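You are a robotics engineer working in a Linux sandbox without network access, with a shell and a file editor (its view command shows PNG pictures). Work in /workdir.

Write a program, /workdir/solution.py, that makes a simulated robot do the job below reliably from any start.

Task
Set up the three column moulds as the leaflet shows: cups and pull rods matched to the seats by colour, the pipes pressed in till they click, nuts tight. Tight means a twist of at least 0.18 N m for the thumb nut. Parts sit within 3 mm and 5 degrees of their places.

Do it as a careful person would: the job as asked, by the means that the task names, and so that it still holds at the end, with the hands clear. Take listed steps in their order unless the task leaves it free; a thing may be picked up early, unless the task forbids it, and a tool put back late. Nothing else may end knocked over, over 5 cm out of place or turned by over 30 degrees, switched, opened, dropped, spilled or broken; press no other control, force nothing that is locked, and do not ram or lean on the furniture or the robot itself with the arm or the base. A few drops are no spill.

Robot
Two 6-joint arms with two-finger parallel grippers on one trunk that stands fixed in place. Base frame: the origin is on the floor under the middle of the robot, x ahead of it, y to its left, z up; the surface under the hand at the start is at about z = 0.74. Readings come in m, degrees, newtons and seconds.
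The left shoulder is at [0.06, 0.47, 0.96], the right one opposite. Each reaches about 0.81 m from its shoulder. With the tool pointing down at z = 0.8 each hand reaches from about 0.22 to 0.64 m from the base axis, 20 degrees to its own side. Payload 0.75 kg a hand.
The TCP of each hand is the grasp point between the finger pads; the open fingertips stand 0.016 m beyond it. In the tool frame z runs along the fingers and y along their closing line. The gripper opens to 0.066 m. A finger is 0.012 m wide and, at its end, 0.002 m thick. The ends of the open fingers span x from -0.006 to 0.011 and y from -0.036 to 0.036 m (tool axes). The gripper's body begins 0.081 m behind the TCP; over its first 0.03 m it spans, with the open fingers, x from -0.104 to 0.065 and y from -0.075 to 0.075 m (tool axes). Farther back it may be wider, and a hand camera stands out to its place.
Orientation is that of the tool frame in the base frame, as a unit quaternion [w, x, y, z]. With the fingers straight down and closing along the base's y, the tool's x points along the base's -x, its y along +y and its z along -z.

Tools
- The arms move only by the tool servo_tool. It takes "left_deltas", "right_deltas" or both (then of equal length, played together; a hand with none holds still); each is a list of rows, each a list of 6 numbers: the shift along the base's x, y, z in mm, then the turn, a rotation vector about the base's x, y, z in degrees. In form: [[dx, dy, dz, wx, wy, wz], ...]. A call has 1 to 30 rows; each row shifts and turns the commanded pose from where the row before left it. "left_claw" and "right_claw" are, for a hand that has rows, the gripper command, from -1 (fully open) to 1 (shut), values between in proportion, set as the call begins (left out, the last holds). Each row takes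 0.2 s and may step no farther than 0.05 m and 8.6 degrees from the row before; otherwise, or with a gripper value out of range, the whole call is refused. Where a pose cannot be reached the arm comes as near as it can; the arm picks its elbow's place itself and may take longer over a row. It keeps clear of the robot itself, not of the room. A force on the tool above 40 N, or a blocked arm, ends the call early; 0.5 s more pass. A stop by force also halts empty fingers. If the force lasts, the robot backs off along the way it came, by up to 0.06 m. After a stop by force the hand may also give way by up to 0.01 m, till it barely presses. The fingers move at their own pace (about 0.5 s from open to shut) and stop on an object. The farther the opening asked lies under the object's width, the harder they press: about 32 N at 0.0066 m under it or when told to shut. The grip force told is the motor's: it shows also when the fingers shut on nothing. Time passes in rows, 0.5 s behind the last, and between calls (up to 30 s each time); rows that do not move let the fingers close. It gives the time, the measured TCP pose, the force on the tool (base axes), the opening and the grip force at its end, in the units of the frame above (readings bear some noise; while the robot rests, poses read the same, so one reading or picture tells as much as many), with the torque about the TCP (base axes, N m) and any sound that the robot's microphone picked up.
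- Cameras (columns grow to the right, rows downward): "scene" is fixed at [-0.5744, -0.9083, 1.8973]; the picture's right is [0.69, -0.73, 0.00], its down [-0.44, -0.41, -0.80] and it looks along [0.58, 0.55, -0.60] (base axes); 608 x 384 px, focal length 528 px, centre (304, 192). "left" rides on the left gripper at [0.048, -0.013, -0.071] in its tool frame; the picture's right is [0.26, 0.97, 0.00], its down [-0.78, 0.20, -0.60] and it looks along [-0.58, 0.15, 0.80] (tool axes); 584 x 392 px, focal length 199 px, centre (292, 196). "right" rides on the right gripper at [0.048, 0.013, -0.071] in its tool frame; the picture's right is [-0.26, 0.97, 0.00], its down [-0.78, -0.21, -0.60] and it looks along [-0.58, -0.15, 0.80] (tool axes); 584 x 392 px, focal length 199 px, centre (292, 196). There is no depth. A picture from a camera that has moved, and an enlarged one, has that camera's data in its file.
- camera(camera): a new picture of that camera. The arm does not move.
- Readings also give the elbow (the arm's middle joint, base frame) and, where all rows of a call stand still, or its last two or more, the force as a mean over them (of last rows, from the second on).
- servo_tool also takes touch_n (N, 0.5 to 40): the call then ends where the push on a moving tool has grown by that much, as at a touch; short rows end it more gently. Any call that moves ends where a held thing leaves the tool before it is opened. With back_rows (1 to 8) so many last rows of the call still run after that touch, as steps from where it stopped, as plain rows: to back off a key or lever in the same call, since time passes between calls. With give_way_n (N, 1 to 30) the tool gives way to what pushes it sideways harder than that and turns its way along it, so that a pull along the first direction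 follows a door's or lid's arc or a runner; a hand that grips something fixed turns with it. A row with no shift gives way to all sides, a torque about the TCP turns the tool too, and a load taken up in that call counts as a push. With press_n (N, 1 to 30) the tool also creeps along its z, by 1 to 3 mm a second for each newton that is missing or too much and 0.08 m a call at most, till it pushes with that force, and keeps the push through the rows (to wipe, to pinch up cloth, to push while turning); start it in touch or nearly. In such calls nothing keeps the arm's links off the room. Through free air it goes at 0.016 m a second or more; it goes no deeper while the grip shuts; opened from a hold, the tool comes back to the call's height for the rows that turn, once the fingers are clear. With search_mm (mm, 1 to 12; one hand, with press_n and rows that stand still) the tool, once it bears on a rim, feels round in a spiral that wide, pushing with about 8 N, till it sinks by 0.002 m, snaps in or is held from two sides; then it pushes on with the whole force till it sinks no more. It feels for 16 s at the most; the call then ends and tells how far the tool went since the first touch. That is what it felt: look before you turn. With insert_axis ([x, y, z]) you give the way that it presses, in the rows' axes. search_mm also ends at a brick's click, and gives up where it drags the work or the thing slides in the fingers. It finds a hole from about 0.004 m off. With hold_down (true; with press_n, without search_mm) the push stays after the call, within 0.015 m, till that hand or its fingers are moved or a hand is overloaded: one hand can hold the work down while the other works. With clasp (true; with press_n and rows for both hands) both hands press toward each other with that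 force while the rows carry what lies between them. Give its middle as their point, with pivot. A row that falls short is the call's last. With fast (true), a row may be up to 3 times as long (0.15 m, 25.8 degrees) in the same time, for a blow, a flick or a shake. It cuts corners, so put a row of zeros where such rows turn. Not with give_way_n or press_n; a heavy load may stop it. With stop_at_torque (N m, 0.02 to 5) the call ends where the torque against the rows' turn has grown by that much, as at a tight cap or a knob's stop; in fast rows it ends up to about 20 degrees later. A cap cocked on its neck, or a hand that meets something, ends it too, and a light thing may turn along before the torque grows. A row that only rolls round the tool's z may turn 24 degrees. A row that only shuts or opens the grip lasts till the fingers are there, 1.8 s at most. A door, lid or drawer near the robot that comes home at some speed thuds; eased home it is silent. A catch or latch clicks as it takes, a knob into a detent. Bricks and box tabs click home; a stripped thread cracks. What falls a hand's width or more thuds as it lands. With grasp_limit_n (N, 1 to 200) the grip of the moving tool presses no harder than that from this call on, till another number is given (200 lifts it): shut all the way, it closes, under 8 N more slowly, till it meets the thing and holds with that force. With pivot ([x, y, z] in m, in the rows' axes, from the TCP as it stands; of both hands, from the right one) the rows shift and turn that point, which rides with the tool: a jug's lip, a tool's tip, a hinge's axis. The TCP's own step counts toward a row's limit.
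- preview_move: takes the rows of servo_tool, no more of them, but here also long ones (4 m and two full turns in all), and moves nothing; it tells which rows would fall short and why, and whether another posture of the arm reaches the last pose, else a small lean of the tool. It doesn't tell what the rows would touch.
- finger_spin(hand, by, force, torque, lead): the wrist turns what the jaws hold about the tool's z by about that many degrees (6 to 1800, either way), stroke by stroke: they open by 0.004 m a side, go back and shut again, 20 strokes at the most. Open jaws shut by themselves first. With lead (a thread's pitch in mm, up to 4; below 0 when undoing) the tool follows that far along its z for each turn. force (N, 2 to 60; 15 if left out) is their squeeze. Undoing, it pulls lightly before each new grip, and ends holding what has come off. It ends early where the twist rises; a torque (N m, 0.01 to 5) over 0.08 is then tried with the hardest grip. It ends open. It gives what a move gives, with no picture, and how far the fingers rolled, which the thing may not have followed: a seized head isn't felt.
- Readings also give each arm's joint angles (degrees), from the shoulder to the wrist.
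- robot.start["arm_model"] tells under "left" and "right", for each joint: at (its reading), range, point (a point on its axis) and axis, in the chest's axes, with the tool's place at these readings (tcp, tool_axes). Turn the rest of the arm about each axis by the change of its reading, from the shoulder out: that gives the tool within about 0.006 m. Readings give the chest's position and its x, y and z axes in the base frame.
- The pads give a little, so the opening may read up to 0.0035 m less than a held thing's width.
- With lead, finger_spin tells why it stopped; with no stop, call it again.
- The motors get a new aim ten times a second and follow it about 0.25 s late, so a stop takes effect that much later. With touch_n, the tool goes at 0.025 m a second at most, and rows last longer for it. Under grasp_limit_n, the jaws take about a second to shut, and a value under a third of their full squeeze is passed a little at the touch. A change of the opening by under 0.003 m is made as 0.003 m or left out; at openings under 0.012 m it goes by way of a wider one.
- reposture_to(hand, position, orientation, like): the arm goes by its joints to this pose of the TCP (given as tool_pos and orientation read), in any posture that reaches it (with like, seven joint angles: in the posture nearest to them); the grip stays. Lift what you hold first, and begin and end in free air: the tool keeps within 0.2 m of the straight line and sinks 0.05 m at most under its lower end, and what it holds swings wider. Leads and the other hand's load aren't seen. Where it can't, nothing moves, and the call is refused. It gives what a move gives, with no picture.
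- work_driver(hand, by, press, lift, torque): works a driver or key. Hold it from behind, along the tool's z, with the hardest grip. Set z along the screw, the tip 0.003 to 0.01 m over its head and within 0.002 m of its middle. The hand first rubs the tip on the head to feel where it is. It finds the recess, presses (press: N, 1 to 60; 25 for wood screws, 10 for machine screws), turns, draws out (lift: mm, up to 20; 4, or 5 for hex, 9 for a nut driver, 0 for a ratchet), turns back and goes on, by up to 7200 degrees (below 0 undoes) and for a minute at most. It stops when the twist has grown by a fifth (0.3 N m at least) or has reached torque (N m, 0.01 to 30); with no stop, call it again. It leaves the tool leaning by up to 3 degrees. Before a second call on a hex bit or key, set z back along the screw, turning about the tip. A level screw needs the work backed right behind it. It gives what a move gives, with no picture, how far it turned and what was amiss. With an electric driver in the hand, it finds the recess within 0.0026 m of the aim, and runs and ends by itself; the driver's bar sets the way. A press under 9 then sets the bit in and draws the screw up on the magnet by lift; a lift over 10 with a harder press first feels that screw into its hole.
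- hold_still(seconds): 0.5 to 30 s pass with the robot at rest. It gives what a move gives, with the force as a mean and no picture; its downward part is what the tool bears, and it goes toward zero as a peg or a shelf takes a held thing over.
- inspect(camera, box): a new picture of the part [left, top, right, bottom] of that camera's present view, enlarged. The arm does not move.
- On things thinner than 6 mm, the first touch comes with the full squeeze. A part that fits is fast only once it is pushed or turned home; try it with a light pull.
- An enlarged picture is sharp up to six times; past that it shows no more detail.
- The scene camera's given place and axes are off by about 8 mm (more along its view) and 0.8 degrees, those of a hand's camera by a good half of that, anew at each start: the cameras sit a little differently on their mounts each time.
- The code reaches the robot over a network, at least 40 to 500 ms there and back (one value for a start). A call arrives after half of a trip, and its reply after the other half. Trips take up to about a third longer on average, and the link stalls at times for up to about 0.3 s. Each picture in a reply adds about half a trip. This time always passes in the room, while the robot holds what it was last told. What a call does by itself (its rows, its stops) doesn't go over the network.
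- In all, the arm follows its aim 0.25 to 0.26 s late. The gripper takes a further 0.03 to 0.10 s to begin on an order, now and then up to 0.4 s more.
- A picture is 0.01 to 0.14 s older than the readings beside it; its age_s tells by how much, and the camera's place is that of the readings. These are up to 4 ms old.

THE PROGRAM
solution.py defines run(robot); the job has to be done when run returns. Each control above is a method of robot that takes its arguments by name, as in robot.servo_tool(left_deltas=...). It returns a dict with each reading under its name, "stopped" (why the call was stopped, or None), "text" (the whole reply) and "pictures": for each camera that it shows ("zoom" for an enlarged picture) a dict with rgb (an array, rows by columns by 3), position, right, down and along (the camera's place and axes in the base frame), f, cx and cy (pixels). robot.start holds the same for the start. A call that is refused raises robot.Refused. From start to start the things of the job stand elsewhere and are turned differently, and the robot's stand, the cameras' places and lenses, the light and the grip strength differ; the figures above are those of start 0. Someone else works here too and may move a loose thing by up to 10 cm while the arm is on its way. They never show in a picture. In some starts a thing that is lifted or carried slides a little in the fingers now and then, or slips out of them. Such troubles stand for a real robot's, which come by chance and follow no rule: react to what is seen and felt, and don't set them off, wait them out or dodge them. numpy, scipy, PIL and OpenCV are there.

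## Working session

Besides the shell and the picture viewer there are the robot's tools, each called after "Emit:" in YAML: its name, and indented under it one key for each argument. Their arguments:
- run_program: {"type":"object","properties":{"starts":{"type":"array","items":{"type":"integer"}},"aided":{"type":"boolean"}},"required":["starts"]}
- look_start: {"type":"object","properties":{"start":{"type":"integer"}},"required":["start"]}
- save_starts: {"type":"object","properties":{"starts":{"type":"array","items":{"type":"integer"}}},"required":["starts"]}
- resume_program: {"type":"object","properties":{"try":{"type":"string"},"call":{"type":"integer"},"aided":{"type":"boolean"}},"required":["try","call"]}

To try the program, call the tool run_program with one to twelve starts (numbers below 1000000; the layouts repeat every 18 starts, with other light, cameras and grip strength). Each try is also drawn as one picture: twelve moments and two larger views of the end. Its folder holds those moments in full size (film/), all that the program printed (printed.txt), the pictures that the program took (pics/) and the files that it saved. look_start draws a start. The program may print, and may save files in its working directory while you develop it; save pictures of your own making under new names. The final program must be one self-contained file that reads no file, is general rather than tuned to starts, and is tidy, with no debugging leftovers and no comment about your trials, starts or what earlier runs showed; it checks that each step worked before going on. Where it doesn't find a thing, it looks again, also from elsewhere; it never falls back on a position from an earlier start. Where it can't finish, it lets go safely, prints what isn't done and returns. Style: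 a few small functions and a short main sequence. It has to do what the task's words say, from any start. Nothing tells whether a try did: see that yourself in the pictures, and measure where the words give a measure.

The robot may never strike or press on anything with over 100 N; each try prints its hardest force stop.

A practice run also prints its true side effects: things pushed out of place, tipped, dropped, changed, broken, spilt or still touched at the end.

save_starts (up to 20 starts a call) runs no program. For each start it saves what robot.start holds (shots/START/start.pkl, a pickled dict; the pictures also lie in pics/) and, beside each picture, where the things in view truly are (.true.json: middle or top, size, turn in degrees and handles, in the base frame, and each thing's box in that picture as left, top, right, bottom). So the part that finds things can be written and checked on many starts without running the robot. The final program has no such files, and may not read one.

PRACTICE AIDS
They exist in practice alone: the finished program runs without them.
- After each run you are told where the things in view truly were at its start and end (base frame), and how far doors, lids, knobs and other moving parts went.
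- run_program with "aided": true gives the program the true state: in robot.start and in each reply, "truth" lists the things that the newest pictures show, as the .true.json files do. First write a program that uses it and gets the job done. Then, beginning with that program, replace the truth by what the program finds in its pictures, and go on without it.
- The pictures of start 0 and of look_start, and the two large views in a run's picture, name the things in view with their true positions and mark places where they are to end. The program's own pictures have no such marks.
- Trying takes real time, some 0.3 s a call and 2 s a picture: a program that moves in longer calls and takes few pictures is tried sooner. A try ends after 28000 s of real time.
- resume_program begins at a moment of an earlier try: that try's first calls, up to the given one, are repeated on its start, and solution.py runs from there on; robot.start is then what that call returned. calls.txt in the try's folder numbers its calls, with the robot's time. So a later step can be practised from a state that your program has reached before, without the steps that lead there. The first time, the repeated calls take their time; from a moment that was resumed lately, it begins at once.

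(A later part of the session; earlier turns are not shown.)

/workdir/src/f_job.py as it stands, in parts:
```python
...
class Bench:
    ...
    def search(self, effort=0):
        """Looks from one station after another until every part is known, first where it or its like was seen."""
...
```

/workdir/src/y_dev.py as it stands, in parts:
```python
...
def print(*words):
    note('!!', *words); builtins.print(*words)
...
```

Emit:
run_program:
  starts: [0,1,3,4,5,6,7,8,10,12,14,16]
  aided: true

```text
start 0: the program ran to its end; ended at 1756 s after 890 calls; force stops 0; side effects: none; picture: runs/023_start0/film.png
truly, at the start (base frame, m): column mould base middle [0.478, -0.044, 0.803], turned -90.0 degrees; pink base cup middle [0.319, -0.026, 0.756], turned 90.0 degrees; pink pull rod middle [0.511, -0.381, 0.833], turned 89.0 degrees; pouring collar middle [0.322, 0.187, 0.761], turned 91.0 degrees; yellow base cup middle [0.309, -0.115, 0.756], turned 19.0 degrees; yellow pull rod middle [0.291, -0.378, 0.833], turned 89.0 degrees; pouring collar middle [0.418, 0.175, 0.761], turned -98.0 degrees; blue base cup middle [0.319, 0.054, 0.756], turned 90.0 degrees; blue pull rod middle [0.444, -0.371, 0.833], turned 26.0 degrees; pouring collar middle [0.506, 0.19, 0.761], turned 91.0 degrees; wooden brace middle [0.402, -0.301, 0.749], turned 179.0 degrees; mould pipe middle [0.321, 0.269, 0.804], turned 91.0 degrees; mould pipe middle [0.444, 0.257, 0.766], turned 147.0 degrees; mould pipe middle [0.505, 0.272, 0.804], turned 91.0 degrees; thumb nut middle [0.295, -0.178, 0.753], turned 90.0 degrees; thumb nut middle [0.343, -0.178, 0.753], turned 90.0 degrees
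truly, at the end (base frame, m): column mould base middle [0.479, -0.047, 0.803], turned -90.0 degrees; pink base cup middle [0.482, 0.025, 0.776], turned -157.0 degrees; pink pull rod middle [0.482, 0.025, 0.857], turned -136.0 degrees; pouring collar middle [0.482, -0.118, 0.895], turned 17.0 degrees; yellow base cup middle [0.482, -0.047, 0.776], turned -46.0 degrees; yellow pull rod middle [0.481, -0.048, 0.857], turned -90.0 degrees; pouring collar middle [0.482, 0.024, 0.895], turned -9.0 degrees; blue base cup middle [0.482, -0.119, 0.776], turned -14.0 degrees; blue pull rod middle [0.482, -0.118, 0.857], turned 56.0 degrees; pouring collar middle [0.481, -0.047, 0.895], turned -165.0 degrees; wooden brace middle [0.483, -0.046, 0.85], turned -90.0 degrees; mould pipe middle [0.482, -0.047, 0.828], turned -74.0 degrees; mould pipe middle [0.482, 0.025, 0.828], turned 150.0 degrees; mould pipe middle [0.482, -0.119, 0.828], turned 32.0 degrees; thumb nut middle [0.483, 0.09, 0.864], turned 130.0 degrees; thumb nut middle [0.482, -0.184, 0.864], turned 41.0 degrees
Trouble: the pipe is not where it was
Trouble: the yellow rod cannot be made out in the fingers
The three moulds are set up.

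start 1: the program ran to its end; ended at 2248 s after 1116 calls; force stops 0; side effects: none; picture: runs/023_start1/film.png
truly, at the start (base frame, m): column mould base middle [0.512, -0.115, 0.803], turned -84.0 degrees; pink base cup middle [0.369, -0.076, 0.756], turned 90.0 degrees; pink pull rod middle [0.569, -0.426, 0.833], turned 90.0 degrees; pouring collar middle [0.373, 0.121, 0.761], turned 88.0 degrees; yellow base cup middle [0.369, -0.156, 0.756], turned 90.0 degrees; yellow pull rod middle [0.349, -0.426, 0.833], turned 90.0 degrees; pouring collar middle [0.464, 0.117, 0.761], turned 88.0 degrees; blue base cup middle [0.369, 0.004, 0.756], turned 90.0 degrees; blue pull rod middle [0.459, -0.426, 0.833], turned 90.0 degrees; pouring collar middle [0.556, 0.113, 0.761], turned 88.0 degrees; wooden brace middle [0.459, -0.348, 0.749], turned 180.0 degrees; mould pipe middle [0.376, 0.203, 0.804], turned 88.0 degrees; mould pipe middle [0.441, 0.214, 0.804], turned 159.0 degrees; mould pipe middle [0.56, 0.195, 0.804], turned 88.0 degrees; thumb nut middle [0.308, -0.183, 0.751], turned -11.0 degrees; thumb nut middle [0.393, -0.228, 0.753], turned 90.0 degrees
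truly, at the end (base frame, m): column mould base middle [0.515, -0.115, 0.803], turned -85.0 degrees; pink base cup middle [0.512, -0.043, 0.776], turned -152.0 degrees; pink pull rod middle [0.513, -0.043, 0.857], turned 56.0 degrees; pouring collar middle [0.526, -0.187, 0.895], turned 50.0 degrees; yellow base cup middle [0.518, -0.115, 0.776], turned 126.0 degrees; yellow pull rod middle [0.519, -0.114, 0.857], turned -80.0 degrees; pouring collar middle [0.519, -0.114, 0.895], turned 154.0 degrees; blue base cup middle [0.525, -0.186, 0.776], turned -7.0 degrees; blue pull rod middle [0.526, -0.185, 0.857], turned 127.0 degrees; pouring collar middle [0.513, -0.043, 0.895], turned 109.0 degrees; wooden brace middle [0.519, -0.114, 0.85], turned 95.0 degrees; mould pipe middle [0.518, -0.115, 0.828], turned 61.0 degrees; mould pipe middle [0.525, -0.186, 0.828], turned 106.0 degrees; mould pipe middle [0.512, -0.043, 0.828], turned 139.0 degrees; thumb nut middle [0.505, 0.021, 0.864], turned 135.0 degrees; thumb nut middle [0.53, -0.252, 0.864], turned 1.0 degrees
Trouble: the brace does not stand at its place
Trouble: the nut does not go in
Trouble: the yellow rod does not go in
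The three moulds are set up.

start 3: the program ran to its end; ended at 1789 s after 749 calls; force stops 0; side effects: none; picture: runs/023_start3/film.png
truly, at the start (base frame, m): column mould base middle [0.523, -0.119, 0.803], turned -84.0 degrees; pink base cup middle [0.35, -0.079, 0.756], turned 104.0 degrees; pink pull rod middle [0.549, -0.429, 0.833], turned 90.0 degrees; pouring collar middle [0.377, 0.127, 0.761], turned 86.0 degrees; yellow base cup middle [0.369, -0.156, 0.756], turned 90.0 degrees; yellow pull rod middle [0.329, -0.428, 0.833], turned 90.0 degrees; pouring collar middle [0.46, 0.101, 0.761], turned 64.0 degrees; blue base cup middle [0.369, 0.004, 0.756], turned 90.0 degrees; blue pull rod middle [0.439, -0.429, 0.833], turned 90.0 degrees; pouring collar middle [0.56, 0.113, 0.761], turned 86.0 degrees; wooden brace middle [0.44, -0.351, 0.749], turned 180.0 degrees; mould pipe middle [0.383, 0.209, 0.804], turned 86.0 degrees; mould pipe middle [0.449, 0.221, 0.804], turned 86.0 degrees; mould pipe middle [0.566, 0.195, 0.804], turned 86.0 degrees; thumb nut middle [0.308, -0.244, 0.751], turned -68.0 degrees; thumb nut middle [0.393, -0.228, 0.753], turned 90.0 degrees
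truly, at the end (base frame, m): column mould base middle [0.523, -0.119, 0.803], turned -84.0 degrees; pink base cup middle [0.519, -0.046, 0.776], turned -83.0 degrees; pink pull rod middle [0.551, -0.43, 0.833], turned 89.0 degrees; pouring collar middle [0.377, 0.127, 0.761], turned 86.0 degrees; yellow base cup middle [0.527, -0.118, 0.776], turned 25.0 degrees; yellow pull rod middle [0.331, -0.429, 0.833], turned 88.0 degrees; pouring collar middle [0.46, 0.101, 0.761], turned 64.0 degrees; blue base cup middle [0.535, -0.19, 0.776], turned -8.0 degrees; blue pull rod middle [0.441, -0.431, 0.833], turned 90.0 degrees; pouring collar middle [0.56, 0.114, 0.761], turned 86.0 degrees; wooden brace middle [0.527, -0.118, 0.85], turned 97.0 degrees; mould pipe middle [0.519, -0.046, 0.828], turned -89.0 degrees; mould pipe middle [0.527, -0.118, 0.828], turned 47.0 degrees; mould pipe middle [0.535, -0.19, 0.828], turned -27.0 degrees; thumb nut middle [0.296, -0.243, 0.753], turned -93.0 degrees; thumb nut middle [0.394, -0.227, 0.753], turned 90.0 degrees
Trouble: the brace does not go in
Trouble: the brace does not go in
Trouble: the nut does not go in
Trouble: the nut does not stand at its place
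Trouble: the nut is not where it was
Trouble: the nut is not where it was
Trouble: the nut is not where it was
Trouble: the nut is not where it was
Trouble: the nut is not where it was
Trouble: the nut is not where it was
Trouble: the nut is not where it was
Not in place: collar, collar, collar, pink rod, yellow rod, blue rod, nut, nut
The job is not finished.

start 4: the program ran to its end; ended at 1346 s after 573 calls; force stops 0; side effects: none; picture: runs/023_start4/film.png
truly, at the start (base frame, m): column mould base middle [0.519, -0.059, 0.803], turned -99.0 degrees; pink base cup middle [0.359, -0.017, 0.756], turned -103.0 degrees; pink pull rod middle [0.599, -0.368, 0.833], turned 90.0 degrees; pouring collar middle [0.377, 0.185, 0.761], turned 87.0 degrees; yellow base cup middle [0.369, -0.106, 0.756], turned 90.0 degrees; yellow pull rod middle [0.379, -0.367, 0.833], turned 90.0 degrees; pouring collar middle [0.468, 0.18, 0.761], turned 87.0 degrees; blue base cup middle [0.369, 0.054, 0.756], turned 90.0 degrees; pouring collar middle [0.56, 0.175, 0.761], turned 87.0 degrees; wooden brace middle [0.49, -0.29, 0.749], turned 180.0 degrees; mould pipe middle [0.381, 0.266, 0.804], turned 87.0 degrees; mould pipe middle [0.498, 0.268, 0.804], turned -28.0 degrees; mould pipe middle [0.565, 0.257, 0.804], turned 87.0 degrees; thumb nut middle [0.294, -0.113, 0.749], turned 152.0 degrees; thumb nut middle [0.393, -0.178, 0.753], turned 90.0 degrees; cup tray middle [0.369, -0.06, 0.745], turned -90.0 degrees
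truly, at the end (base frame, m): column mould base middle [0.521, -0.057, 0.803], turned -100.0 degrees; pink base cup middle [0.536, 0.013, 0.776], turned -172.0 degrees; pink pull rod middle [0.599, -0.368, 0.833], turned 90.0 degrees; pouring collar middle [0.377, 0.185, 0.761], turned 87.0 degrees; yellow base cup middle [0.524, -0.057, 0.776], turned -146.0 degrees; yellow pull rod middle [0.379, -0.367, 0.833], turned 90.0 degrees; pouring collar middle [0.468, 0.18, 0.761], turned 87.0 degrees; blue base cup middle [0.511, -0.127, 0.776], turned -28.0 degrees; blue pull rod middle [0.489, -0.368, 0.833], turned 90.0 degrees; pouring collar middle [0.56, 0.175, 0.761], turned 87.0 degrees; wooden brace middle [0.524, -0.056, 0.85], turned 80.0 degrees; mould pipe middle [0.524, -0.057, 0.828], turned -102.0 degrees; mould pipe middle [0.511, -0.127, 0.828], turned -86.0 degrees; mould pipe middle [0.536, 0.013, 0.828], turned 151.0 degrees; thumb nut middle [0.294, -0.113, 0.749], turned 152.0 degrees; thumb nut middle [0.548, 0.078, 0.864], turned 29.0 degrees
Trouble: the nut is not where it was
Trouble: no arm can bring the nut to its place
Trouble: no arm can bring the nut to its place
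Trouble: no arm can bring the nut to its place
Trouble: no arm can bring the nut to its place
Trouble: no arm can bring the nut to its place
Trouble: no arm can bring the nut to its place
Trouble: no arm can bring the nut to its place
Trouble: no arm can bring the nut to its place
Not in place: collar, collar, collar, pink rod, yellow rod, blue rod, nut
The job is not finished.

start 5: the program ran to its end; ended at 1878 s after 819 calls; force stops 0; side effects: none; picture: runs/023_start5/film.png
truly, at the start (base frame, m): column mould base middle [0.522, 0.052, 0.803], turned -95.0 degrees; pink base cup middle [0.369, 0.074, 0.756], turned 90.0 degrees; pink pull rod middle [0.598, -0.273, 0.833], turned 92.0 degrees; pouring collar middle [0.367, 0.272, 0.761], turned 90.0 degrees; yellow base cup middle [0.389, -0.008, 0.756], turned -136.0 degrees; yellow pull rod middle [0.378, -0.279, 0.833], turned 92.0 degrees; pouring collar middle [0.459, 0.272, 0.761], turned 90.0 degrees; blue base cup middle [0.369, 0.154, 0.756], turned 90.0 degrees; blue pull rod middle [0.488, -0.276, 0.833], turned 92.0 degrees; pouring collar middle [0.551, 0.272, 0.761], turned 90.0 degrees; wooden brace middle [0.485, -0.198, 0.749], turned -178.0 degrees; mould pipe middle [0.367, 0.354, 0.804], turned 90.0 degrees; mould pipe middle [0.432, 0.361, 0.804], turned 147.0 degrees; mould pipe middle [0.551, 0.354, 0.804], turned 90.0 degrees; thumb nut middle [0.308, -0.097, 0.751], turned -97.0 degrees; thumb nut middle [0.393, -0.078, 0.753], turned 90.0 degrees
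truly, at the end (base frame, m): column mould base middle [0.517, 0.053, 0.803], turned -94.0 degrees; pink base cup middle [0.527, 0.124, 0.776], turned 176.0 degrees; pink pull rod middle [0.527, 0.124, 0.857], turned 177.0 degrees; pouring collar middle [0.514, -0.021, 0.895], turned -35.0 degrees; yellow base cup middle [0.521, 0.052, 0.776], turned -114.0 degrees; yellow pull rod middle [0.521, 0.051, 0.857], turned -147.0 degrees; pouring collar middle [0.521, 0.051, 0.895], turned -140.0 degrees; blue base cup middle [0.515, -0.02, 0.776], turned -81.0 degrees; blue pull rod middle [0.514, -0.02, 0.857], turned 24.0 degrees; pouring collar middle [0.527, 0.123, 0.895], turned 104.0 degrees; wooden brace middle [0.521, 0.052, 0.85], turned -94.0 degrees; mould pipe middle [0.515, -0.02, 0.828], turned -126.0 degrees; mould pipe middle [0.527, 0.124, 0.828], turned -67.0 degrees; mould pipe middle [0.521, 0.052, 0.828], turned 84.0 degrees; thumb nut middle [0.51, -0.084, 0.864], turned 66.0 degrees; thumb nut middle [0.531, 0.189, 0.864], turned 83.0 degrees
The three moulds are set up.

start 6: the program ran to its end; ended at 2662 s after 1206 calls; force stops 0; side effects: none; picture: runs/023_start6/film.png
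truly, at the start (base frame, m): column mould base middle [0.554, -0.103, 0.803], turned -85.0 degrees; pink base cup middle [0.419, -0.076, 0.756], turned 90.0 degrees; pink pull rod middle [0.643, -0.416, 0.833], turned 97.0 degrees; pouring collar middle [0.438, 0.141, 0.761], turned 90.0 degrees; yellow base cup middle [0.411, -0.154, 0.756], turned 3.0 degrees; yellow pull rod middle [0.425, -0.443, 0.833], turned 97.0 degrees; pouring collar middle [0.53, 0.141, 0.761], turned 90.0 degrees; blue base cup middle [0.419, 0.004, 0.756], turned 90.0 degrees; blue pull rod middle [0.581, -0.428, 0.833], turned 27.0 degrees; pouring collar middle [0.622, 0.141, 0.761], turned 90.0 degrees; wooden brace middle [0.525, -0.352, 0.749], turned -173.0 degrees; mould pipe middle [0.438, 0.223, 0.804], turned 90.0 degrees; mould pipe middle [0.53, 0.223, 0.804], turned 90.0 degrees; mould pipe middle [0.622, 0.223, 0.804], turned 90.0 degrees; thumb nut middle [0.351, -0.243, 0.749], turned -118.0 degrees; thumb nut middle [0.443, -0.228, 0.753], turned 90.0 degrees
truly, at the end (base frame, m): column mould base middle [0.544, -0.1, 0.803], turned -85.0 degrees; pink base cup middle [0.541, -0.028, 0.776], turned -158.0 degrees; pink pull rod middle [0.541, -0.028, 0.857], turned 40.0 degrees; pouring collar middle [0.547, -0.099, 0.895], turned 61.0 degrees; yellow base cup middle [0.547, -0.099, 0.776], turned -157.0 degrees; yellow pull rod middle [0.547, -0.098, 0.857], turned -19.0 degrees; pouring collar middle [0.555, -0.171, 0.895], turned 20.0 degrees; blue base cup middle [0.554, -0.171, 0.776], turned -7.0 degrees; blue pull rod middle [0.555, -0.171, 0.857], turned 46.0 degrees; pouring collar middle [0.541, -0.028, 0.895], turned 109.0 degrees; wooden brace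 middle [0.547, -0.099, 0.85], turned -85.0 degrees; mould pipe middle [0.541, -0.028, 0.828], turned -53.0 degrees; mould pipe middle [0.547, -0.099, 0.828], turned 19.0 degrees; mould pipe middle [0.554, -0.171, 0.828], turned 38.0 degrees; thumb nut middle [0.56, -0.236, 0.864], turned 91.0 degrees; thumb nut middle [0.534, 0.037, 0.864], turned 52.0 degrees
Trouble: the yellow rod is not where it was
Trouble: the yellow rod is not where it was
Trouble: the yellow rod is not where it was
Trouble: the yellow rod is not where it was
Trouble: the yellow rod is not where it was
Trouble: the yellow rod is not where it was
Trouble: the yellow rod is not where it was
Trouble: the yellow rod does not go in
Trouble: the blue rod cannot be made out in the fingers
Trouble: the blue rod cannot be made out in the fingers
Trouble: the blue rod cannot be made out in the fingers
The three moulds are set up.

start 7: the program ran to its end; ended at 2962 s after 1265 calls; force stops 0; side effects: none; picture: runs/023_start7/film.png
truly, at the start (base frame, m): column mould base middle [0.51, -0.111, 0.803], turned -92.0 degrees; pink base cup middle [0.369, -0.076, 0.756], turned 90.0 degrees; pink pull rod middle [0.565, -0.417, 0.833], turned 92.0 degrees; pouring collar middle [0.373, 0.14, 0.761], turned 84.0 degrees; yellow base cup middle [0.369, -0.156, 0.756], turned 90.0 degrees; yellow pull rod middle [0.345, -0.425, 0.833], turned 92.0 degrees; pouring collar middle [0.464, 0.131, 0.761], turned 84.0 degrees; blue base cup middle [0.369, 0.004, 0.756], turned 90.0 degrees; blue pull rod middle [0.506, -0.419, 0.833], turned -1.0 degrees; pouring collar middle [0.556, 0.122, 0.761], turned 84.0 degrees; wooden brace middle [0.452, -0.343, 0.749], turned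 -178.0 degrees; mould pipe middle [0.381, 0.222, 0.804], turned 84.0 degrees; mould pipe middle [0.462, 0.207, 0.766], turned 170.0 degrees; mould pipe middle [0.564, 0.204, 0.804], turned 84.0 degrees; thumb nut middle [0.294, -0.137, 0.749], turned -93.0 degrees; thumb nut middle [0.393, -0.228, 0.753], turned 90.0 degrees
truly, at the end (base frame, m): column mould base middle [0.511, -0.123, 0.803], turned -94.0 degrees; pink base cup middle [0.518, -0.052, 0.776], turned -151.0 degrees; pink pull rod middle [0.519, -0.053, 0.857], turned -162.0 degrees; pouring collar middle [0.51, -0.196, 0.895], turned 36.0 degrees; yellow base cup middle [0.514, -0.124, 0.776], turned 130.0 degrees; yellow pull rod middle [0.513, -0.124, 0.857], turned -75.0 degrees; pouring collar middle [0.515, -0.124, 0.895], turned 141.0 degrees; blue base cup middle [0.51, -0.196, 0.776], turned -2.0 degrees; blue pull rod middle [0.511, -0.196, 0.857], turned 25.0 degrees; pouring collar middle [0.519, -0.052, 0.895], turned 142.0 degrees; wooden brace middle [0.513, -0.124, 0.85], turned -94.0 degrees; mould pipe middle [0.514, -0.124, 0.828], turned 50.0 degrees; mould pipe middle [0.518, -0.052, 0.828], turned -30.0 degrees; mould pipe middle [0.51, -0.196, 0.828], turned 37.0 degrees; thumb nut middle [0.505, -0.26, 0.864], turned 172.0 degrees; thumb nut middle [0.522, 0.013, 0.864], turned 60.0 degrees
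Trouble: the pipe does not go in
Trouble: the nut is not where it was
Trouble: the left arm was stopped: stopped in row 10 (left hand): the held thing left the tool; the commanded pose is now the measured one
Trouble: the pink rod cannot be made out in the fingers
Trouble: the pink rod does not stand at its place
Trouble: the blue rod cannot be made out in the fingers
The three moulds are set up.

start 8: the program ran to its end; ended at 2481 s after 1162 calls; force stops 0; side effects: none; picture: runs/023_start8/film.png
truly, at the start (base frame, m): column mould base middle [0.495, -0.014, 0.803], turned -92.0 degrees; pink base cup middle [0.369, 0.024, 0.756], turned 90.0 degrees; pink pull rod middle [0.569, -0.326, 0.833], turned 90.0 degrees; pouring collar middle [0.365, 0.23, 0.761], turned 89.0 degrees; yellow base cup middle [0.369, -0.056, 0.756], turned 90.0 degrees; yellow pull rod middle [0.349, -0.326, 0.833], turned 90.0 degrees; pouring collar middle [0.457, 0.229, 0.761], turned 89.0 degrees; blue base cup middle [0.369, 0.104, 0.756], turned 90.0 degrees; blue pull rod middle [0.436, -0.311, 0.833], turned -78.0 degrees; pouring collar middle [0.549, 0.228, 0.761], turned 89.0 degrees; wooden brace middle [0.459, -0.248, 0.749], turned 180.0 degrees; mould pipe middle [0.366, 0.312, 0.804], turned 89.0 degrees; mould pipe middle [0.458, 0.311, 0.804], turned 89.0 degrees; mould pipe middle [0.55, 0.31, 0.804], turned 89.0 degrees; thumb nut middle [0.296, -0.022, 0.749], turned -116.0 degrees; thumb nut middle [0.393, -0.128, 0.753], turned 90.0 degrees
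truly, at the end (base frame, m): column mould base middle [0.496, -0.015, 0.803], turned -94.0 degrees; pink base cup middle [0.504, 0.056, 0.776], turned -156.0 degrees; pink pull rod middle [0.504, 0.056, 0.857], turned 146.0 degrees; pouring collar middle [0.499, -0.015, 0.895], turned -36.0 degrees; yellow base cup middle [0.499, -0.015, 0.776], turned -34.0 degrees; yellow pull rod middle [0.5, -0.014, 0.857], turned -79.0 degrees; pouring collar middle [0.504, 0.055, 0.895], turned -125.0 degrees; blue base cup middle [0.494, -0.087, 0.776], turned -19.0 degrees; blue pull rod middle [0.495, -0.087, 0.857], turned 141.0 degrees; pouring collar middle [0.495, -0.086, 0.895], turned 11.0 degrees; wooden brace middle [0.499, -0.016, 0.85], turned 86.0 degrees; mould pipe middle [0.499, -0.015, 0.828], turned -141.0 degrees; mould pipe middle [0.504, 0.056, 0.828], turned -155.0 degrees; mould pipe middle [0.494, -0.087, 0.828], turned 26.0 degrees; thumb nut middle [0.508, 0.122, 0.864], turned -98.0 degrees; thumb nut middle [0.489, -0.152, 0.864], turned -143.0 degrees
Trouble: the yellow rod does not go in
Trouble: the yellow rod does not go in
Trouble: the blue rod does not go in
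The three moulds are set up.

start 10: the program ran to its end; ended at 1926 s after 913 calls; force stops 0; side effects: none; picture: runs/023_start10/film.png
truly, at the start (base frame, m): column mould base middle [0.5, -0.124, 0.803], turned -87.0 degrees; pink base cup middle [0.369, -0.076, 0.756], turned 90.0 degrees; pink pull rod middle [0.569, -0.426, 0.833], turned 90.0 degrees; pouring collar middle [0.363, 0.155, 0.761], turned 90.0 degrees; yellow base cup middle [0.369, -0.156, 0.756], turned 90.0 degrees; yellow pull rod middle [0.349, -0.426, 0.833], turned 90.0 degrees; pouring collar middle [0.455, 0.154, 0.761], turned 90.0 degrees; blue base cup middle [0.369, 0.004, 0.756], turned 90.0 degrees; blue pull rod middle [0.474, -0.411, 0.833], turned 1.0 degrees; pouring collar middle [0.547, 0.154, 0.761], turned 90.0 degrees; wooden brace middle [0.459, -0.348, 0.749], turned 180.0 degrees; mould pipe middle [0.363, 0.237, 0.804], turned 90.0 degrees; mould pipe middle [0.426, 0.225, 0.766], turned 30.0 degrees; mould pipe middle [0.547, 0.236, 0.804], turned 90.0 degrees; thumb nut middle [0.308, -0.183, 0.751], turned -34.0 degrees; thumb nut middle [0.393, -0.228, 0.753], turned 90.0 degrees
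truly, at the end (base frame, m): column mould base middle [0.501, -0.125, 0.803], turned -86.0 degrees; pink base cup middle [0.5, -0.052, 0.776], turned 77.0 degrees; pink pull rod middle [0.539, -0.396, 0.757], turned 176.0 degrees; pouring collar middle [0.363, 0.155, 0.761], turned 90.0 degrees; yellow base cup middle [0.505, -0.124, 0.776], turned -11.0 degrees; yellow pull rod middle [0.349, -0.426, 0.833], turned 90.0 degrees; pouring collar middle [0.456, 0.153, 0.761], turned 89.0 degrees; blue base cup middle [0.51, -0.196, 0.776], turned -10.0 degrees; blue pull rod middle [0.474, -0.411, 0.833], turned 1.0 degrees; pouring collar middle [0.547, 0.154, 0.761], turned 90.0 degrees; wooden brace middle [0.505, -0.125, 0.85], turned -86.0 degrees; mould pipe middle [0.505, -0.124, 0.828], turned 50.0 degrees; mould pipe middle [0.5, -0.052, 0.828], turned 165.0 degrees; mould pipe middle [0.51, -0.196, 0.828], turned 35.0 degrees; thumb nut middle [0.494, 0.012, 0.864], turned 134.0 degrees; thumb nut middle [0.515, -0.261, 0.864], turned -90.0 degrees
Trouble: the pipe does not go in
Trouble: the pink rod has left the fingers
Trouble: the fingers did not get the pink rod
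Trouble: no arm can bring the pink rod to its place
Trouble: no arm can bring the pink rod to its place
Trouble: no arm can bring the pink rod to its place
Trouble: no arm can bring the pink rod to its place
Trouble: no arm can bring the pink rod to its place
Trouble: no arm can bring the pink rod to its place
Trouble: no arm can bring the pink rod to its place
Not in place: collar, collar, collar, pink rod, yellow rod, blue rod
The job is not finished.

start 12: the program ran to its end; ended at 1771 s after 790 calls; force stops 0; side effects: none; picture: runs/023_start12/film.png
truly, at the start (base frame, m): column mould base middle [0.505, -0.107, 0.803], turned -91.0 degrees; pink base cup middle [0.369, -0.076, 0.756], turned 90.0 degrees; pink pull rod middle [0.607, -0.426, 0.833], turned 88.0 degrees; pouring collar middle [0.367, 0.127, 0.761], turned 90.0 degrees; yellow base cup middle [0.369, -0.156, 0.756], turned 90.0 degrees; yellow pull rod middle [0.387, -0.42, 0.833], turned 88.0 degrees; pouring collar middle [0.459, 0.127, 0.761], turned 90.0 degrees; blue base cup middle [0.369, 0.004, 0.756], turned 90.0 degrees; blue pull rod middle [0.497, -0.423, 0.833], turned 88.0 degrees; pouring collar middle [0.551, 0.127, 0.761], turned 90.0 degrees; wooden brace middle [0.5, -0.345, 0.749], turned 178.0 degrees; mould pipe middle [0.367, 0.209, 0.804], turned 90.0 degrees; mould pipe middle [0.467, 0.223, 0.766], turned 99.0 degrees; mould pipe middle [0.551, 0.209, 0.804], turned 90.0 degrees; thumb nut middle [0.292, -0.238, 0.749], turned 174.0 degrees; thumb nut middle [0.393, -0.228, 0.753], turned 90.0 degrees
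truly, at the end (base frame, m): column mould base middle [0.512, -0.108, 0.803], turned -94.0 degrees; pink base cup middle [0.521, -0.036, 0.776], turned -155.0 degrees; pink pull rod middle [0.607, -0.427, 0.833], turned 88.0 degrees; pouring collar middle [0.367, 0.127, 0.761], turned 90.0 degrees; yellow base cup middle [0.515, -0.107, 0.776], turned 115.0 degrees; yellow pull rod middle [0.387, -0.42, 0.833], turned 88.0 degrees; pouring collar middle [0.459, 0.127, 0.761], turned 90.0 degrees; blue base cup middle [0.51, -0.179, 0.776], turned -21.0 degrees; blue pull rod middle [0.497, -0.423, 0.833], turned 88.0 degrees; pouring collar middle [0.551, 0.127, 0.761], turned 90.0 degrees; wooden brace middle [0.516, -0.107, 0.85], turned -94.0 degrees; mould pipe middle [0.515, -0.107, 0.828], turned 74.0 degrees; mould pipe middle [0.521, -0.036, 0.828], turned -88.0 degrees; mould pipe middle [0.51, -0.179, 0.828], turned 40.0 degrees; thumb nut middle [0.431, -0.026, 0.752], turned 152.0 degrees; thumb nut middle [0.525, 0.029, 0.864], turned -54.0 degrees
Trouble: the brace has left the fingers
Trouble: the nut has left the fingers
Trouble: no nut is in sight
Trouble: no nut is in sight
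Trouble: no nut is in sight
Trouble: no nut is in sight
Trouble: no nut is in sight
Trouble: no nut is in sight
Trouble: no nut is in sight
Trouble: no nut is in sight
Trouble: no nut is in sight
Not in place: collar, collar, collar, pink rod, yellow rod, blue rod
The job is not finished.

start 14: the program ran to its end; ended at 2554 s after 1247 calls; force stops 0; side effects: none; picture: runs/023_start14/film.png
truly, at the start (base frame, m): column mould base middle [0.529, -0.111, 0.803], turned -92.0 degrees; pink base cup middle [0.382, -0.08, 0.756], turned 106.0 degrees; pink pull rod middle [0.612, -0.427, 0.833], turned 88.0 degrees; pouring collar middle [0.394, 0.131, 0.761], turned 92.0 degrees; yellow base cup middle [0.369, -0.156, 0.756], turned 90.0 degrees; yellow pull rod middle [0.392, -0.419, 0.833], turned 88.0 degrees; pouring collar middle [0.495, 0.137, 0.761], turned -150.0 degrees; blue base cup middle [0.369, 0.004, 0.756], turned 90.0 degrees; blue pull rod middle [0.475, -0.432, 0.833], turned 147.0 degrees; pouring collar middle [0.578, 0.139, 0.761], turned 92.0 degrees; wooden brace middle [0.505, -0.345, 0.749], turned 178.0 degrees; mould pipe middle [0.39, 0.213, 0.804], turned 92.0 degrees; mould pipe middle [0.482, 0.217, 0.804], turned 92.0 degrees; mould pipe middle [0.574, 0.221, 0.804], turned 92.0 degrees; thumb nut middle [0.295, -0.238, 0.749], turned 119.0 degrees; thumb nut middle [0.393, -0.228, 0.753], turned 90.0 degrees
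truly, at the end (base frame, m): column mould base middle [0.542, -0.113, 0.803], turned -98.0 degrees; pink base cup middle [0.555, -0.043, 0.776], turned 158.0 degrees; pink pull rod middle [0.555, -0.042, 0.857], turned 34.0 degrees; pouring collar middle [0.468, -0.023, 0.763], turned 38.0 degrees; yellow base cup middle [0.545, -0.113, 0.776], turned 16.0 degrees; yellow pull rod middle [0.546, -0.112, 0.857], turned -29.0 degrees; pouring collar middle [0.535, -0.183, 0.895], turned 172.0 degrees; blue base cup middle [0.535, -0.184, 0.776], turned -25.0 degrees; blue pull rod middle [0.535, -0.183, 0.857], turned 151.0 degrees; pouring collar middle [0.545, -0.113, 0.895], turned -156.0 degrees; wooden brace middle [0.544, -0.113, 0.85], turned 81.0 degrees; mould pipe middle [0.535, -0.184, 0.828], turned 53.0 degrees; mould pipe middle [0.545, -0.113, 0.828], turned 38.0 degrees; mould pipe middle [0.555, -0.043, 0.828], turned 99.0 degrees; thumb nut middle [0.525, -0.249, 0.864], turned 24.0 degrees; thumb nut middle [0.564, 0.022, 0.864], turned 32.0 degrees
Trouble: the pink cup has left the fingers
Trouble: the nut does not go in
Trouble: the yellow rod does not go in
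Trouble: the collar has left the fingers
Trouble: no collar is in sight
Trouble: no collar is in sight
Trouble: no collar is in sight
Trouble: no collar is in sight
Trouble: no collar is in sight
Trouble: no collar is in sight
Trouble: no collar is in sight
Trouble: no collar is in sight
Trouble: no collar is in sight
The job is not finished.

start 16: the program ran to its end; ended at 2153 s after 1015 calls; force stops 0; side effects: none; picture: runs/023_start16/film.png
truly, at the start (base frame, m): column mould base middle [0.499, 0.054, 0.803], turned -87.0 degrees; pink base cup middle [0.369, 0.074, 0.756], turned 90.0 degrees; pink pull rod middle [0.606, -0.269, 0.833], turned 92.0 degrees; pouring collar middle [0.391, 0.278, 0.761], turned 95.0 degrees; yellow base cup middle [0.369, -0.006, 0.756], turned 90.0 degrees; yellow pull rod middle [0.387, -0.276, 0.833], turned 92.0 degrees; pouring collar middle [0.482, 0.285, 0.761], turned 95.0 degrees; blue base cup middle [0.369, 0.154, 0.756], turned 90.0 degrees; blue pull rod middle [0.544, -0.275, 0.833], turned 19.0 degrees; pouring collar middle [0.574, 0.293, 0.761], turned 95.0 degrees; wooden brace middle [0.494, -0.194, 0.749], turned -178.0 degrees; mould pipe middle [0.384, 0.36, 0.804], turned 95.0 degrees; mould pipe middle [0.476, 0.367, 0.804], turned 95.0 degrees; mould pipe middle [0.568, 0.374, 0.804], turned 95.0 degrees; thumb nut middle [0.294, -0.086, 0.749], turned 57.0 degrees; thumb nut middle [0.393, -0.078, 0.753], turned 90.0 degrees
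truly, at the end (base frame, m): column mould base middle [0.502, 0.053, 0.803], turned -86.0 degrees; pink base cup middle [0.499, 0.125, 0.776], turned 161.0 degrees; pink pull rod middle [0.499, 0.124, 0.857], turned 156.0 degrees; pouring collar middle [0.511, -0.02, 0.895], turned 8.0 degrees; yellow base cup middle [0.506, 0.054, 0.776], turned 115.0 degrees; yellow pull rod middle [0.506, 0.054, 0.857], turned -159.0 degrees; pouring collar middle [0.506, 0.053, 0.895], turned -156.0 degrees; blue base cup middle [0.511, -0.019, 0.776], turned -106.0 degrees; blue pull rod middle [0.511, -0.02, 0.857], turned 99.0 degrees; pouring collar middle [0.499, 0.125, 0.895], turned 68.0 degrees; wooden brace middle [0.505, 0.054, 0.85], turned -86.0 degrees; mould pipe middle [0.499, 0.125, 0.828], turned 66.0 degrees; mould pipe middle [0.511, -0.019, 0.828], turned -146.0 degrees; mould pipe middle [0.506, 0.054, 0.828], turned 60.0 degrees; thumb nut middle [0.494, 0.19, 0.864], turned 46.0 degrees; thumb nut middle [0.515, -0.083, 0.864], turned 44.0 degrees
Trouble: the brace does not go in
Trouble: the blue rod cannot be made out in the fingers
The three moulds are set up.
```

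```bash
cd /workdir; for s in 0 1 3 4 5 6 7 8 10 12 14 16; do echo -n "$s: "; tail -1 runs/023_start$s/log.txt; done; grep Mem tmp/mem.log | awk '{print $3}' | sort -n | tail -1; for s in 0 1 3 4 5 6 7 8 10 12 14 16; do echo -n "$s: "; grep -E "^tight at" runs/023_start$s/log.txt | tr '\n' ' '; grep -c snap runs/023_start$s/log.txt; done
```

```text
0: == end call 890 t 1755 cpu 186 mem 312
1: == end call 1116 t 2247 cpu 208 mem 217
3: == end call 749 t 1786 cpu 236 mem 216
4: == end call 573 t 1344 cpu 159 mem 215
5: == end call 819 t 1876 cpu 155 mem 219
6: == end call 1206 t 2660 cpu 262 mem 312
7: == end call 1265 t 2960 cpu 282 mem 312
8: == end call 1162 t 2479 cpu 225 mem 314
10: == end call 913 t 1925 cpu 296 mem 215
12: == end call 790 t 1770 cpu 262 mem 217
14: == end call 1247 t 2554 cpu 334 mem 217
16: == end call 1015 t 2152 cpu 188 mem 313
3624
0: tight at 0.21 tight at 0.05 6
1: tight at 0.25 tight at -0.07 6
3: 6
4: tight at 0.08 6
5: tight at 0.08 tight at 0.11 6
6: tight at 0.18 tight at 0.03 6
7: tight at 0.01 tight at -0.03 6
8: tight at -0.15 tight at -0.07 6
10: tight at 0.19 tight at 0.01 6
12: tight at -0.13 6
14: tight at 0.44 tight at 0.16 6
16: tight at 0.18 tight at -0.01 6
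```

```bash
cd /workdir; W=190 ./lg 023_start3 | grep -vE "^ #|look #" | awk '/put_brace/{p=1} p' | grep -v rolling | head -120
```

```text
== put_brace brace call 308 t 678 cpu 76
fetch brace 1.6 ('right', -12) 
in hand brace 57.1 33.4
 ~ brace tilt 0.1 true [438. -350. 782.] 180.0 0 err [-1.5 1. 1.5]
tops [-0.1 0.1 0.9 0.5 0.1 -0.6]
tops [-0.1 0.2 0.9 0.5 0.1 -0.6]
lined up brace [-0.1 -0.2 1.3 0.2 0.1 -0.4] [0. 0.]
 ~ brace tilt 8.1 true [523. -118. 903.] 96.0 8 err [0.5 1.3 1.1]
tops [-0.4 -0.2 -0.3 0.6 1.1 0. ]
lined up brace [0.2 -0.3 -0.4 0.4 -0.2 0.2] [0. 0.]
 ~ brace tilt 8.4 true [523. -118. 901.] 97.0 8 err [0.3 1.6 0.8]
tops [-0. 0.2 -0.3 -0.1 1.3 0.2]
lined up brace [-0.1 0.7 1.2 0.5 0.2 0.1] [0. 0.]
 ~ brace tilt 8.5 true [524. -119. 903.] 96.0 8 err [0.6 0.4 1. ]
tops [-0.8 -0.4 -0.3 -0.2 1.5 0.6]
lined up brace [-0.2 0.1 1.2 0.4 -0.5 0.4] [0. 0.]
 ~ brace tilt 8.4 true [523. -118. 902.] 97.0 8 err [0.3 1.1 0.2]
lined up brace [0.4 -0. 0.5 -0.2 -0. -0.3] [0. -0.]
 ~ brace tilt 0.3 true [527. -118. 877.] 96.0 0 err [1. 1.1 0.5]
lowered brace 14.0 [2.4 0.8 21.4]
lined up brace [-0.1 0.5 2.1 0.1 0.1 0.2] [0. -0.]
 ~ brace tilt 0.1 true [527. -117. 879.] 97.0 0 err [0.5 1.5 1. ]
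lowered brace 14.0 [1.3 -0.4 16.4]
lowered brace 6.0 [2.1 0.2 13.5]
lowered brace -4.0 [2.5 0.9 13.5]
lined up brace [-0.2 -0.3 -1.2 -0.1 0. 0.1] [0. -0.]
 ~ brace tilt 0.1 true [526. -117. 876.] 97.0 0 err [0.3 1.5 1.2]
lowered brace 14.0 [1.3 0.1 20.7]
lined up brace [1.4 0.3 3.8 0.2 -0.4 0.3] [0.8 -0.9]
 ~ brace tilt 0.4 true [527. -119. 881.] 97.0 0 err [0.5 1. 1.2]
lowered brace 14.0 [2. 0.1 21.1]
lined up brace [-1.4 -0.2 3.6 0.1 -0.1 0. ] [-0.8 0.9]
 ~ brace tilt 0.1 true [526. -116. 880.] 96.0 0 err [0.4 1.3 0.4]
lowered brace 14.0 [1.1 2.5 21.6]
lined up brace [-0.2 -0.3 0.4 -0.4 -0.4 0.1] [0. -0.]
 ~ brace tilt 0.6 true [526. -117. 877.] 96.0 1 err [0.3 1.5 0.6]
lowered brace 14.0 [2.4 1.4 21.4]
lined up brace [2.1 0.7 5.2 -0.2 -0.2 0.2] [1.6 -1.8]
 ~ brace tilt 0.2 true [527. -119. 882.] 97.0 0 err [0. 1.7 0.8]
lowered brace 14.0 [3.8 -0.4 21.6]
lined up brace [-2.1 -1.2 3.7 -0. 0. 0.3] [-1.6 1.8]
 ~ brace tilt 0.0 true [525. -115. 881.] 97.0 0 err [0.5 1.7 1.3]
lowered brace 14.0 [1.3 2.4 21.3]
!! Trouble: the brace does not go in
lowered brace -3.0 [-1.4 0.1 0.7]
released brace 0.93 [-0.4 -0.7 -0.1 -0. -0.1 -0.2]
 ~ brace tilt 0.1 true [438. -352. 749.] 180.0 0 err [-1.8 0.8 0.4]
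fetch brace 1.87 ('right', 12) 
in hand brace 57.1 32.6
 ~ brace tilt 0.5 true [438. -353. 779.] 179.0 1 err [0.3 1.8 0.8]
tops [0.1 1. -0.3 0.4 0.4 0.2]
tops [0. 1. -0.3 0.3 0.5 0.3]
lined up brace [-0.6 0. 2.7 -0. 0. -0.1] [0. 0.]
 ~ brace tilt 7.9 true [524. -119. 904.] 96.0 8 err [1. -0.5 0.7]
lined up brace [0.3 0.3 0.1 0.4 -0.2 -0.1] [0. -0.]
 ~ brace tilt 0.4 true [528. -119. 877.] 96.0 0 err [1.7 -0.1 0.9]
lowered brace 14.0 [1.3 0.7 21.2]
lined up brace [-0.1 -0.4 2.3 -0.5 0.8 0.2] [0. -0.]
 ~ brace tilt 0.9 true [527. -118. 879.] 97.0 1 err [1.4 0.6 0.7]
lowered brace 14.0 [2.3 1.4 22.5]
lined up brace [-0.1 -0.4 3.1 -0. -1. 0.6] [0. -0.]
 ~ brace tilt 1.0 true [527. -118. 879.] 97.0 1 err [1.4 0.5 -0. ]
lowered brace 14.0 [2.7 2.4 21.3]
lined up brace [1.2 0.7 0.6 -0.2 0.2 -0.2] [0.8 -0.9]
 ~ brace tilt 0.3 true [528. -120. 877.] 96.0 0 err [1.2 -0.2 0.4]
lowered brace 14.0 [2.1 -1.1 22. ]
lined up brace [-1. -0.9 3.5 -0.4 -0.1 0. ] [-0.8 0.9]
 ~ brace tilt 0.4 true [527. -118. 880.] 96.0 0 err [2. -0.2 0.5]
lowered brace 14.0 [1.8 2.1 21.7]
lined up brace [-0.4 -0. -0.6 -0.3 0.2 -0.3] [0. -0.]
 ~ brace tilt 0.4 true [527. -118. 876.] 96.0 0 err [1.1 0.3 0.6]
lowered brace 14.0 [1.3 1.3 20.2]
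lined up brace [2.2 1. -0.8 0.2 0.2 0.1] [1.6 -1.8]
 ~ brace tilt 0.3 true [529. -121. 876.] 97.0 0 err [1.7 -0.2 0.8]
lowered brace 14.0 [3. -1. 22.]
lined up brace [-1.9 -1.3 -0.7 -0.2 0.1 -0.1] [-1.6 1.8]
 ~ brace tilt 0.2 true [526. -117. 875.] 96.0 0 err [1.5 -0.1 -0.3]
lowered brace 14.0 [1.4 3.3 22.4]
!! Trouble: the brace does not go in
lowered brace -3.0 [-1.6 0.6 -0.2]
released brace 0.93 [1.4 -0.7 0.2 -0.2 0. -0. ]
 ~ brace tilt 0.1 true [440. -353. 749.] 180.0 0 err [-1.1 0.6 0.5]
fetch brace 2.04 ('right', 0) 
in hand brace 57.5 33.2
 ~ brace tilt 0.6 true [437. -353. 780.] 180.0 1 err [-1.4 0.4 -0.2]
tops [-0. 1.3 -0.2 1.1 0.3 0.7]
tops [0. 1.3 -0.2 1.1 0.3 0.7]
lined up brace [0.1 -0.1 2.5 -0.1 0.1 -0.1] [0. 0.]
 ~ brace tilt 7.9 true [524. -117. 903.] 96.0 8 err [0.6 2.1 -0.1]
lined up brace [-0.7 0.4 -0. 0.2 0.3 0.1] [0. -0.]
 ~ brace tilt 0.3 true [527. -116. 876.] 96.0 0 err [0.7 1.9 0. ]
lowered brace 14.0 [0.3 -0.7 14.5]
lowered brace 6.0 [0.4 -0.4 9.6]
lowered brace -4.0 [0.4 -0.3 1.9]
down brace [-0.6 0.8 1.8 0.7 -0.2 0.2]
 ~ brace tilt 0.7 true [527. -117. 852.] 97.0 1 err [0.4 1. 0.7]
released brace 0.71 [-0.5 0.4 0.1 0.1 -0. 0.2]
 ~ brace tilt 0.1 true [527. -118. 850.] 97.0 0 err [0.7 0.1 0.4]
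== put_nut nut call 593 t 1317 cpu 109
fetch nut 5.56 ('right', -48) 
in hand nut 25.9 33.4
 ~ nut tilt 16.3 true [310. -242. 785.] -68.0 17 err [-0.1 2.3 0.1]
lined up nut [0.1 0.3 -0.1 1.2 -0.3 -88.9] [0. -0.]
 ~ nut tilt 1.1 true [512. 19. 880.] 120.0 1 err [2.2 1.5 0. ]
lowered nut 2.0 [2.3 2. 12.5]
lined up nut [0.4 0. 0.8 -0. -0.3 -90.2] [0. -0.]
 ~ nut tilt 0.3 true [512. 19. 880.] 119.0 0 err [2.4 2. -0.8]
lowered nut 2.0 [2.3 2.4 12.7]
lined up nut [0.4 0.2 5.3 0. 0. -90.3] [0. -0.]
 ~ nut tilt 0.0 true [512. 19. 885.] 119.0 0 err [2.3 2. -0.3]
lowered nut 2.0 [2.3 2.3 12.5]
lined up nut [0.4 0.9 -0.9 -0.4 -0.3 -90.1] [1. -0.7]
 ~ nut tilt 0.5 true [513. 19. 879.] 119.0 0 err [2.6 1.9 -0.1]
lowered nut 2.0 [3.3 2. 12.5]
lined up nut [-0.6 -0.9 2.6 -0.5 -0.1 -90.4] [-1. 0.7]
 ~ nut tilt 0.5 true [511. 20. 882.] 119.0 0 err [2.4 2.2 -0.6]
lowered nut 2.0 [0.3 2.3 12.5]
lined up nut [0.6 0.4 1.2 -0.1 0.3 -90.6] [0. -0.]
 ~ nut tilt 0.3 true [512. 19. 881.] 118.0 0 err [2.1 2.3 -0.3]
lowered nut 2.0 [1.7 1.1 12.4]
```

```bash
cd /workdir; grep -l "search_mm" src/*.py tmp/*.py dev/*.py 2>/dev/null; grep -il search_mm runs/*/calls.txt | head -3; cat > tmp/st.py <<'E'
import sys,re,glob
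for d in sorted(glob.glob(f'/workdir/runs/{sys.argv[1]}_start*'),key=lambda s:int(s.split('start')[1])):
    out=[];cur=None
    for l in open(d+'/log.txt'):
        if l.startswith('== put'):
            w=l.split();cur=[w[2][0]+w[3][:3] if w[3]!='call' else w[2][:3],''];out.append(cur)
        elif cur is None: continue
        elif l.startswith('fetch'):
            m=re.search(r"\('(\w)\w+', (-?\d+)\)",l);cur[1]+=' '+m[1]+m[2]+('R' if 'relay' in l else '')+':'
        elif l.startswith('lined up'): cur[1]+='.'
        elif l.startswith('down'): cur[1]+='d'
        elif l.startswith('!!'): cur[1]+='!'
    print(d.split('start')[1],' |'.join(a+b for a,b in out))
E
python3 tmp/st.py 023
```

```text
0 pcup r-24:.d |ycup r12:.d |bcup r12:.d |pip l0R: r12:.d |pip l-36:! l-36:....d |pip l-72R: l-24:....d |bra r12:..d |nut l36:.d |nut r0:.d |prod r48:.d |yrod r-36:! r36:.d |brod r24:.d |col r-36:..d |col l-48:..d |col l-24:..d!
1 pcup r24:.d |ycup r12:..d |bcup r12:.d |pip l12R: r12:.d |pip l12R: r12:.d |pip l-36:..d |bra r-12:..d! r-12:...d |nut r-48:........! r48:.d |nut r0:.d |prod r-36:.d |yrod r-36:........! r36:.d |brod r24:.d |col r36:..d |col l12R: r-24:..d |col l48:..d!
3 pcup r-24:.d.d |ycup r12:.d |bcup r12:.d |pip l24R: r0:.d |pip l12R: r12:.d |pip l-36:....d |bra r-12:............! r12:.........! r0:..d |nut r-48:........!! r36:! r-36:! r-36:! r36:! r48:! r48:! r-36:!!!
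4 pcup r-36:.d |ycup r-24:...d |bcup r12:.d |pip l12R: r12:..d |pip l-36:..d |pip l-24:.d |bra r24:..d |nut r0R: l24:.d |nut r-72:!!!!!!!!!!!
5 pcup l12:.d |ycup l24:.d |bcup l-36:.d |pip l-36:..d |pip l24:.d |pip l-12:.d |bra r-36:..d |nut l24:...d |nut r12:.d |prod r12R: l36:.d |yrod r-60:..d |brod r48:.d |col l-48:..d |col l-36:..d |col l24:..d!
6 pcup r-24:.d |ycup r-12:.d |bcup r12:.d |pip l24R: r12:.d |pip l24R: r24:.d |pip l48:.d |bra r12:......d |nut r0R: l36:...d |nut r0:.d |prod r48:.d |yrod r-36:! r-36:! r-36:! r-36:! r-36:! r-36:! r-36:! r-36:........! r36:.d |brod r24:.! r-24:.! r36:.! |col l12R: r24:..d |col l12R: r-24:..d |col l48:..d!
7 pcup r24:.d |ycup r12:.d |bcup r12:.d |pip l24R: r0:.d! |pip l12R: r12:.d |pip l-36:........! l-72R: r-24:.d |bra r0:...d |nut r0R: l24:...d |nut l-84R:! l-24R:! r0:.d |prod r36:.d.!! r-36:........d |yrod r-24:.d |brod r24:.! |col r36:..d |col l12R: r-12:...d |col l-48:..d!
8 pcup l24:.d |ycup r24:.d |bcup r24:.d |pip l0R: r12:.d |pip l-36:.d |pip l-24:..d |bra r24:..d |nut l12:..d |nut r0:.d |prod r0R: l36:.d |yrod r-36:........! r-48:........! r48:.d |brod r-36:........! r-24:.d |col l0R: r24:..d |col l-48:..d |col l-24:..d!
10 pcup r12:.d |ycup r0:.d |bcup r12:.d |pip l24R: r0:.d |pip l12R: r12:.d |pip l-36:........! l48:......d |bra r0:...d |nut r-36:.....d |nut r0:.d |prod r36:!! r-36:!!!!!!!!!!
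12 pcup r24:.d |ycup r12:.d |bcup r12:.d |pip l24R: r0:.d |pip l12R: r12:....d |pip l-72R: r-24:.......d |bra r0:!! r0:......d |nut r0R: l24:!! r0R: l24:.d |nut!!!!!!!!!!!
14 pcup r24:!! r-24:.d |ycup r12:..d |bcup r12:.d |pip l12R: r12:..d |pip l12R: r12:.d |pip l36:.d |bra r-12:...d |nut r0R: l36:........! l24:...d |nut r0:...d |prod r48:.d |yrod r-36:........! r36:.d |brod r24:.d |col r36:!! l12R: r12:...d |col l24R: r-24:..d |col!!!!!!!!!!
16 pcup l12:.d |ycup l12:.d |bcup l-24:.d |pip l36:.d |pip l24:.d |pip l12:......d |bra r-36:.........! r60:...d |nut l12:...d |nut r12:.d |prod r24R: l24:.d |yrod r-60:.d |brod r48:.! r-48:.d |col l-48:..d |col l-24:..d |col l12:..d!
```

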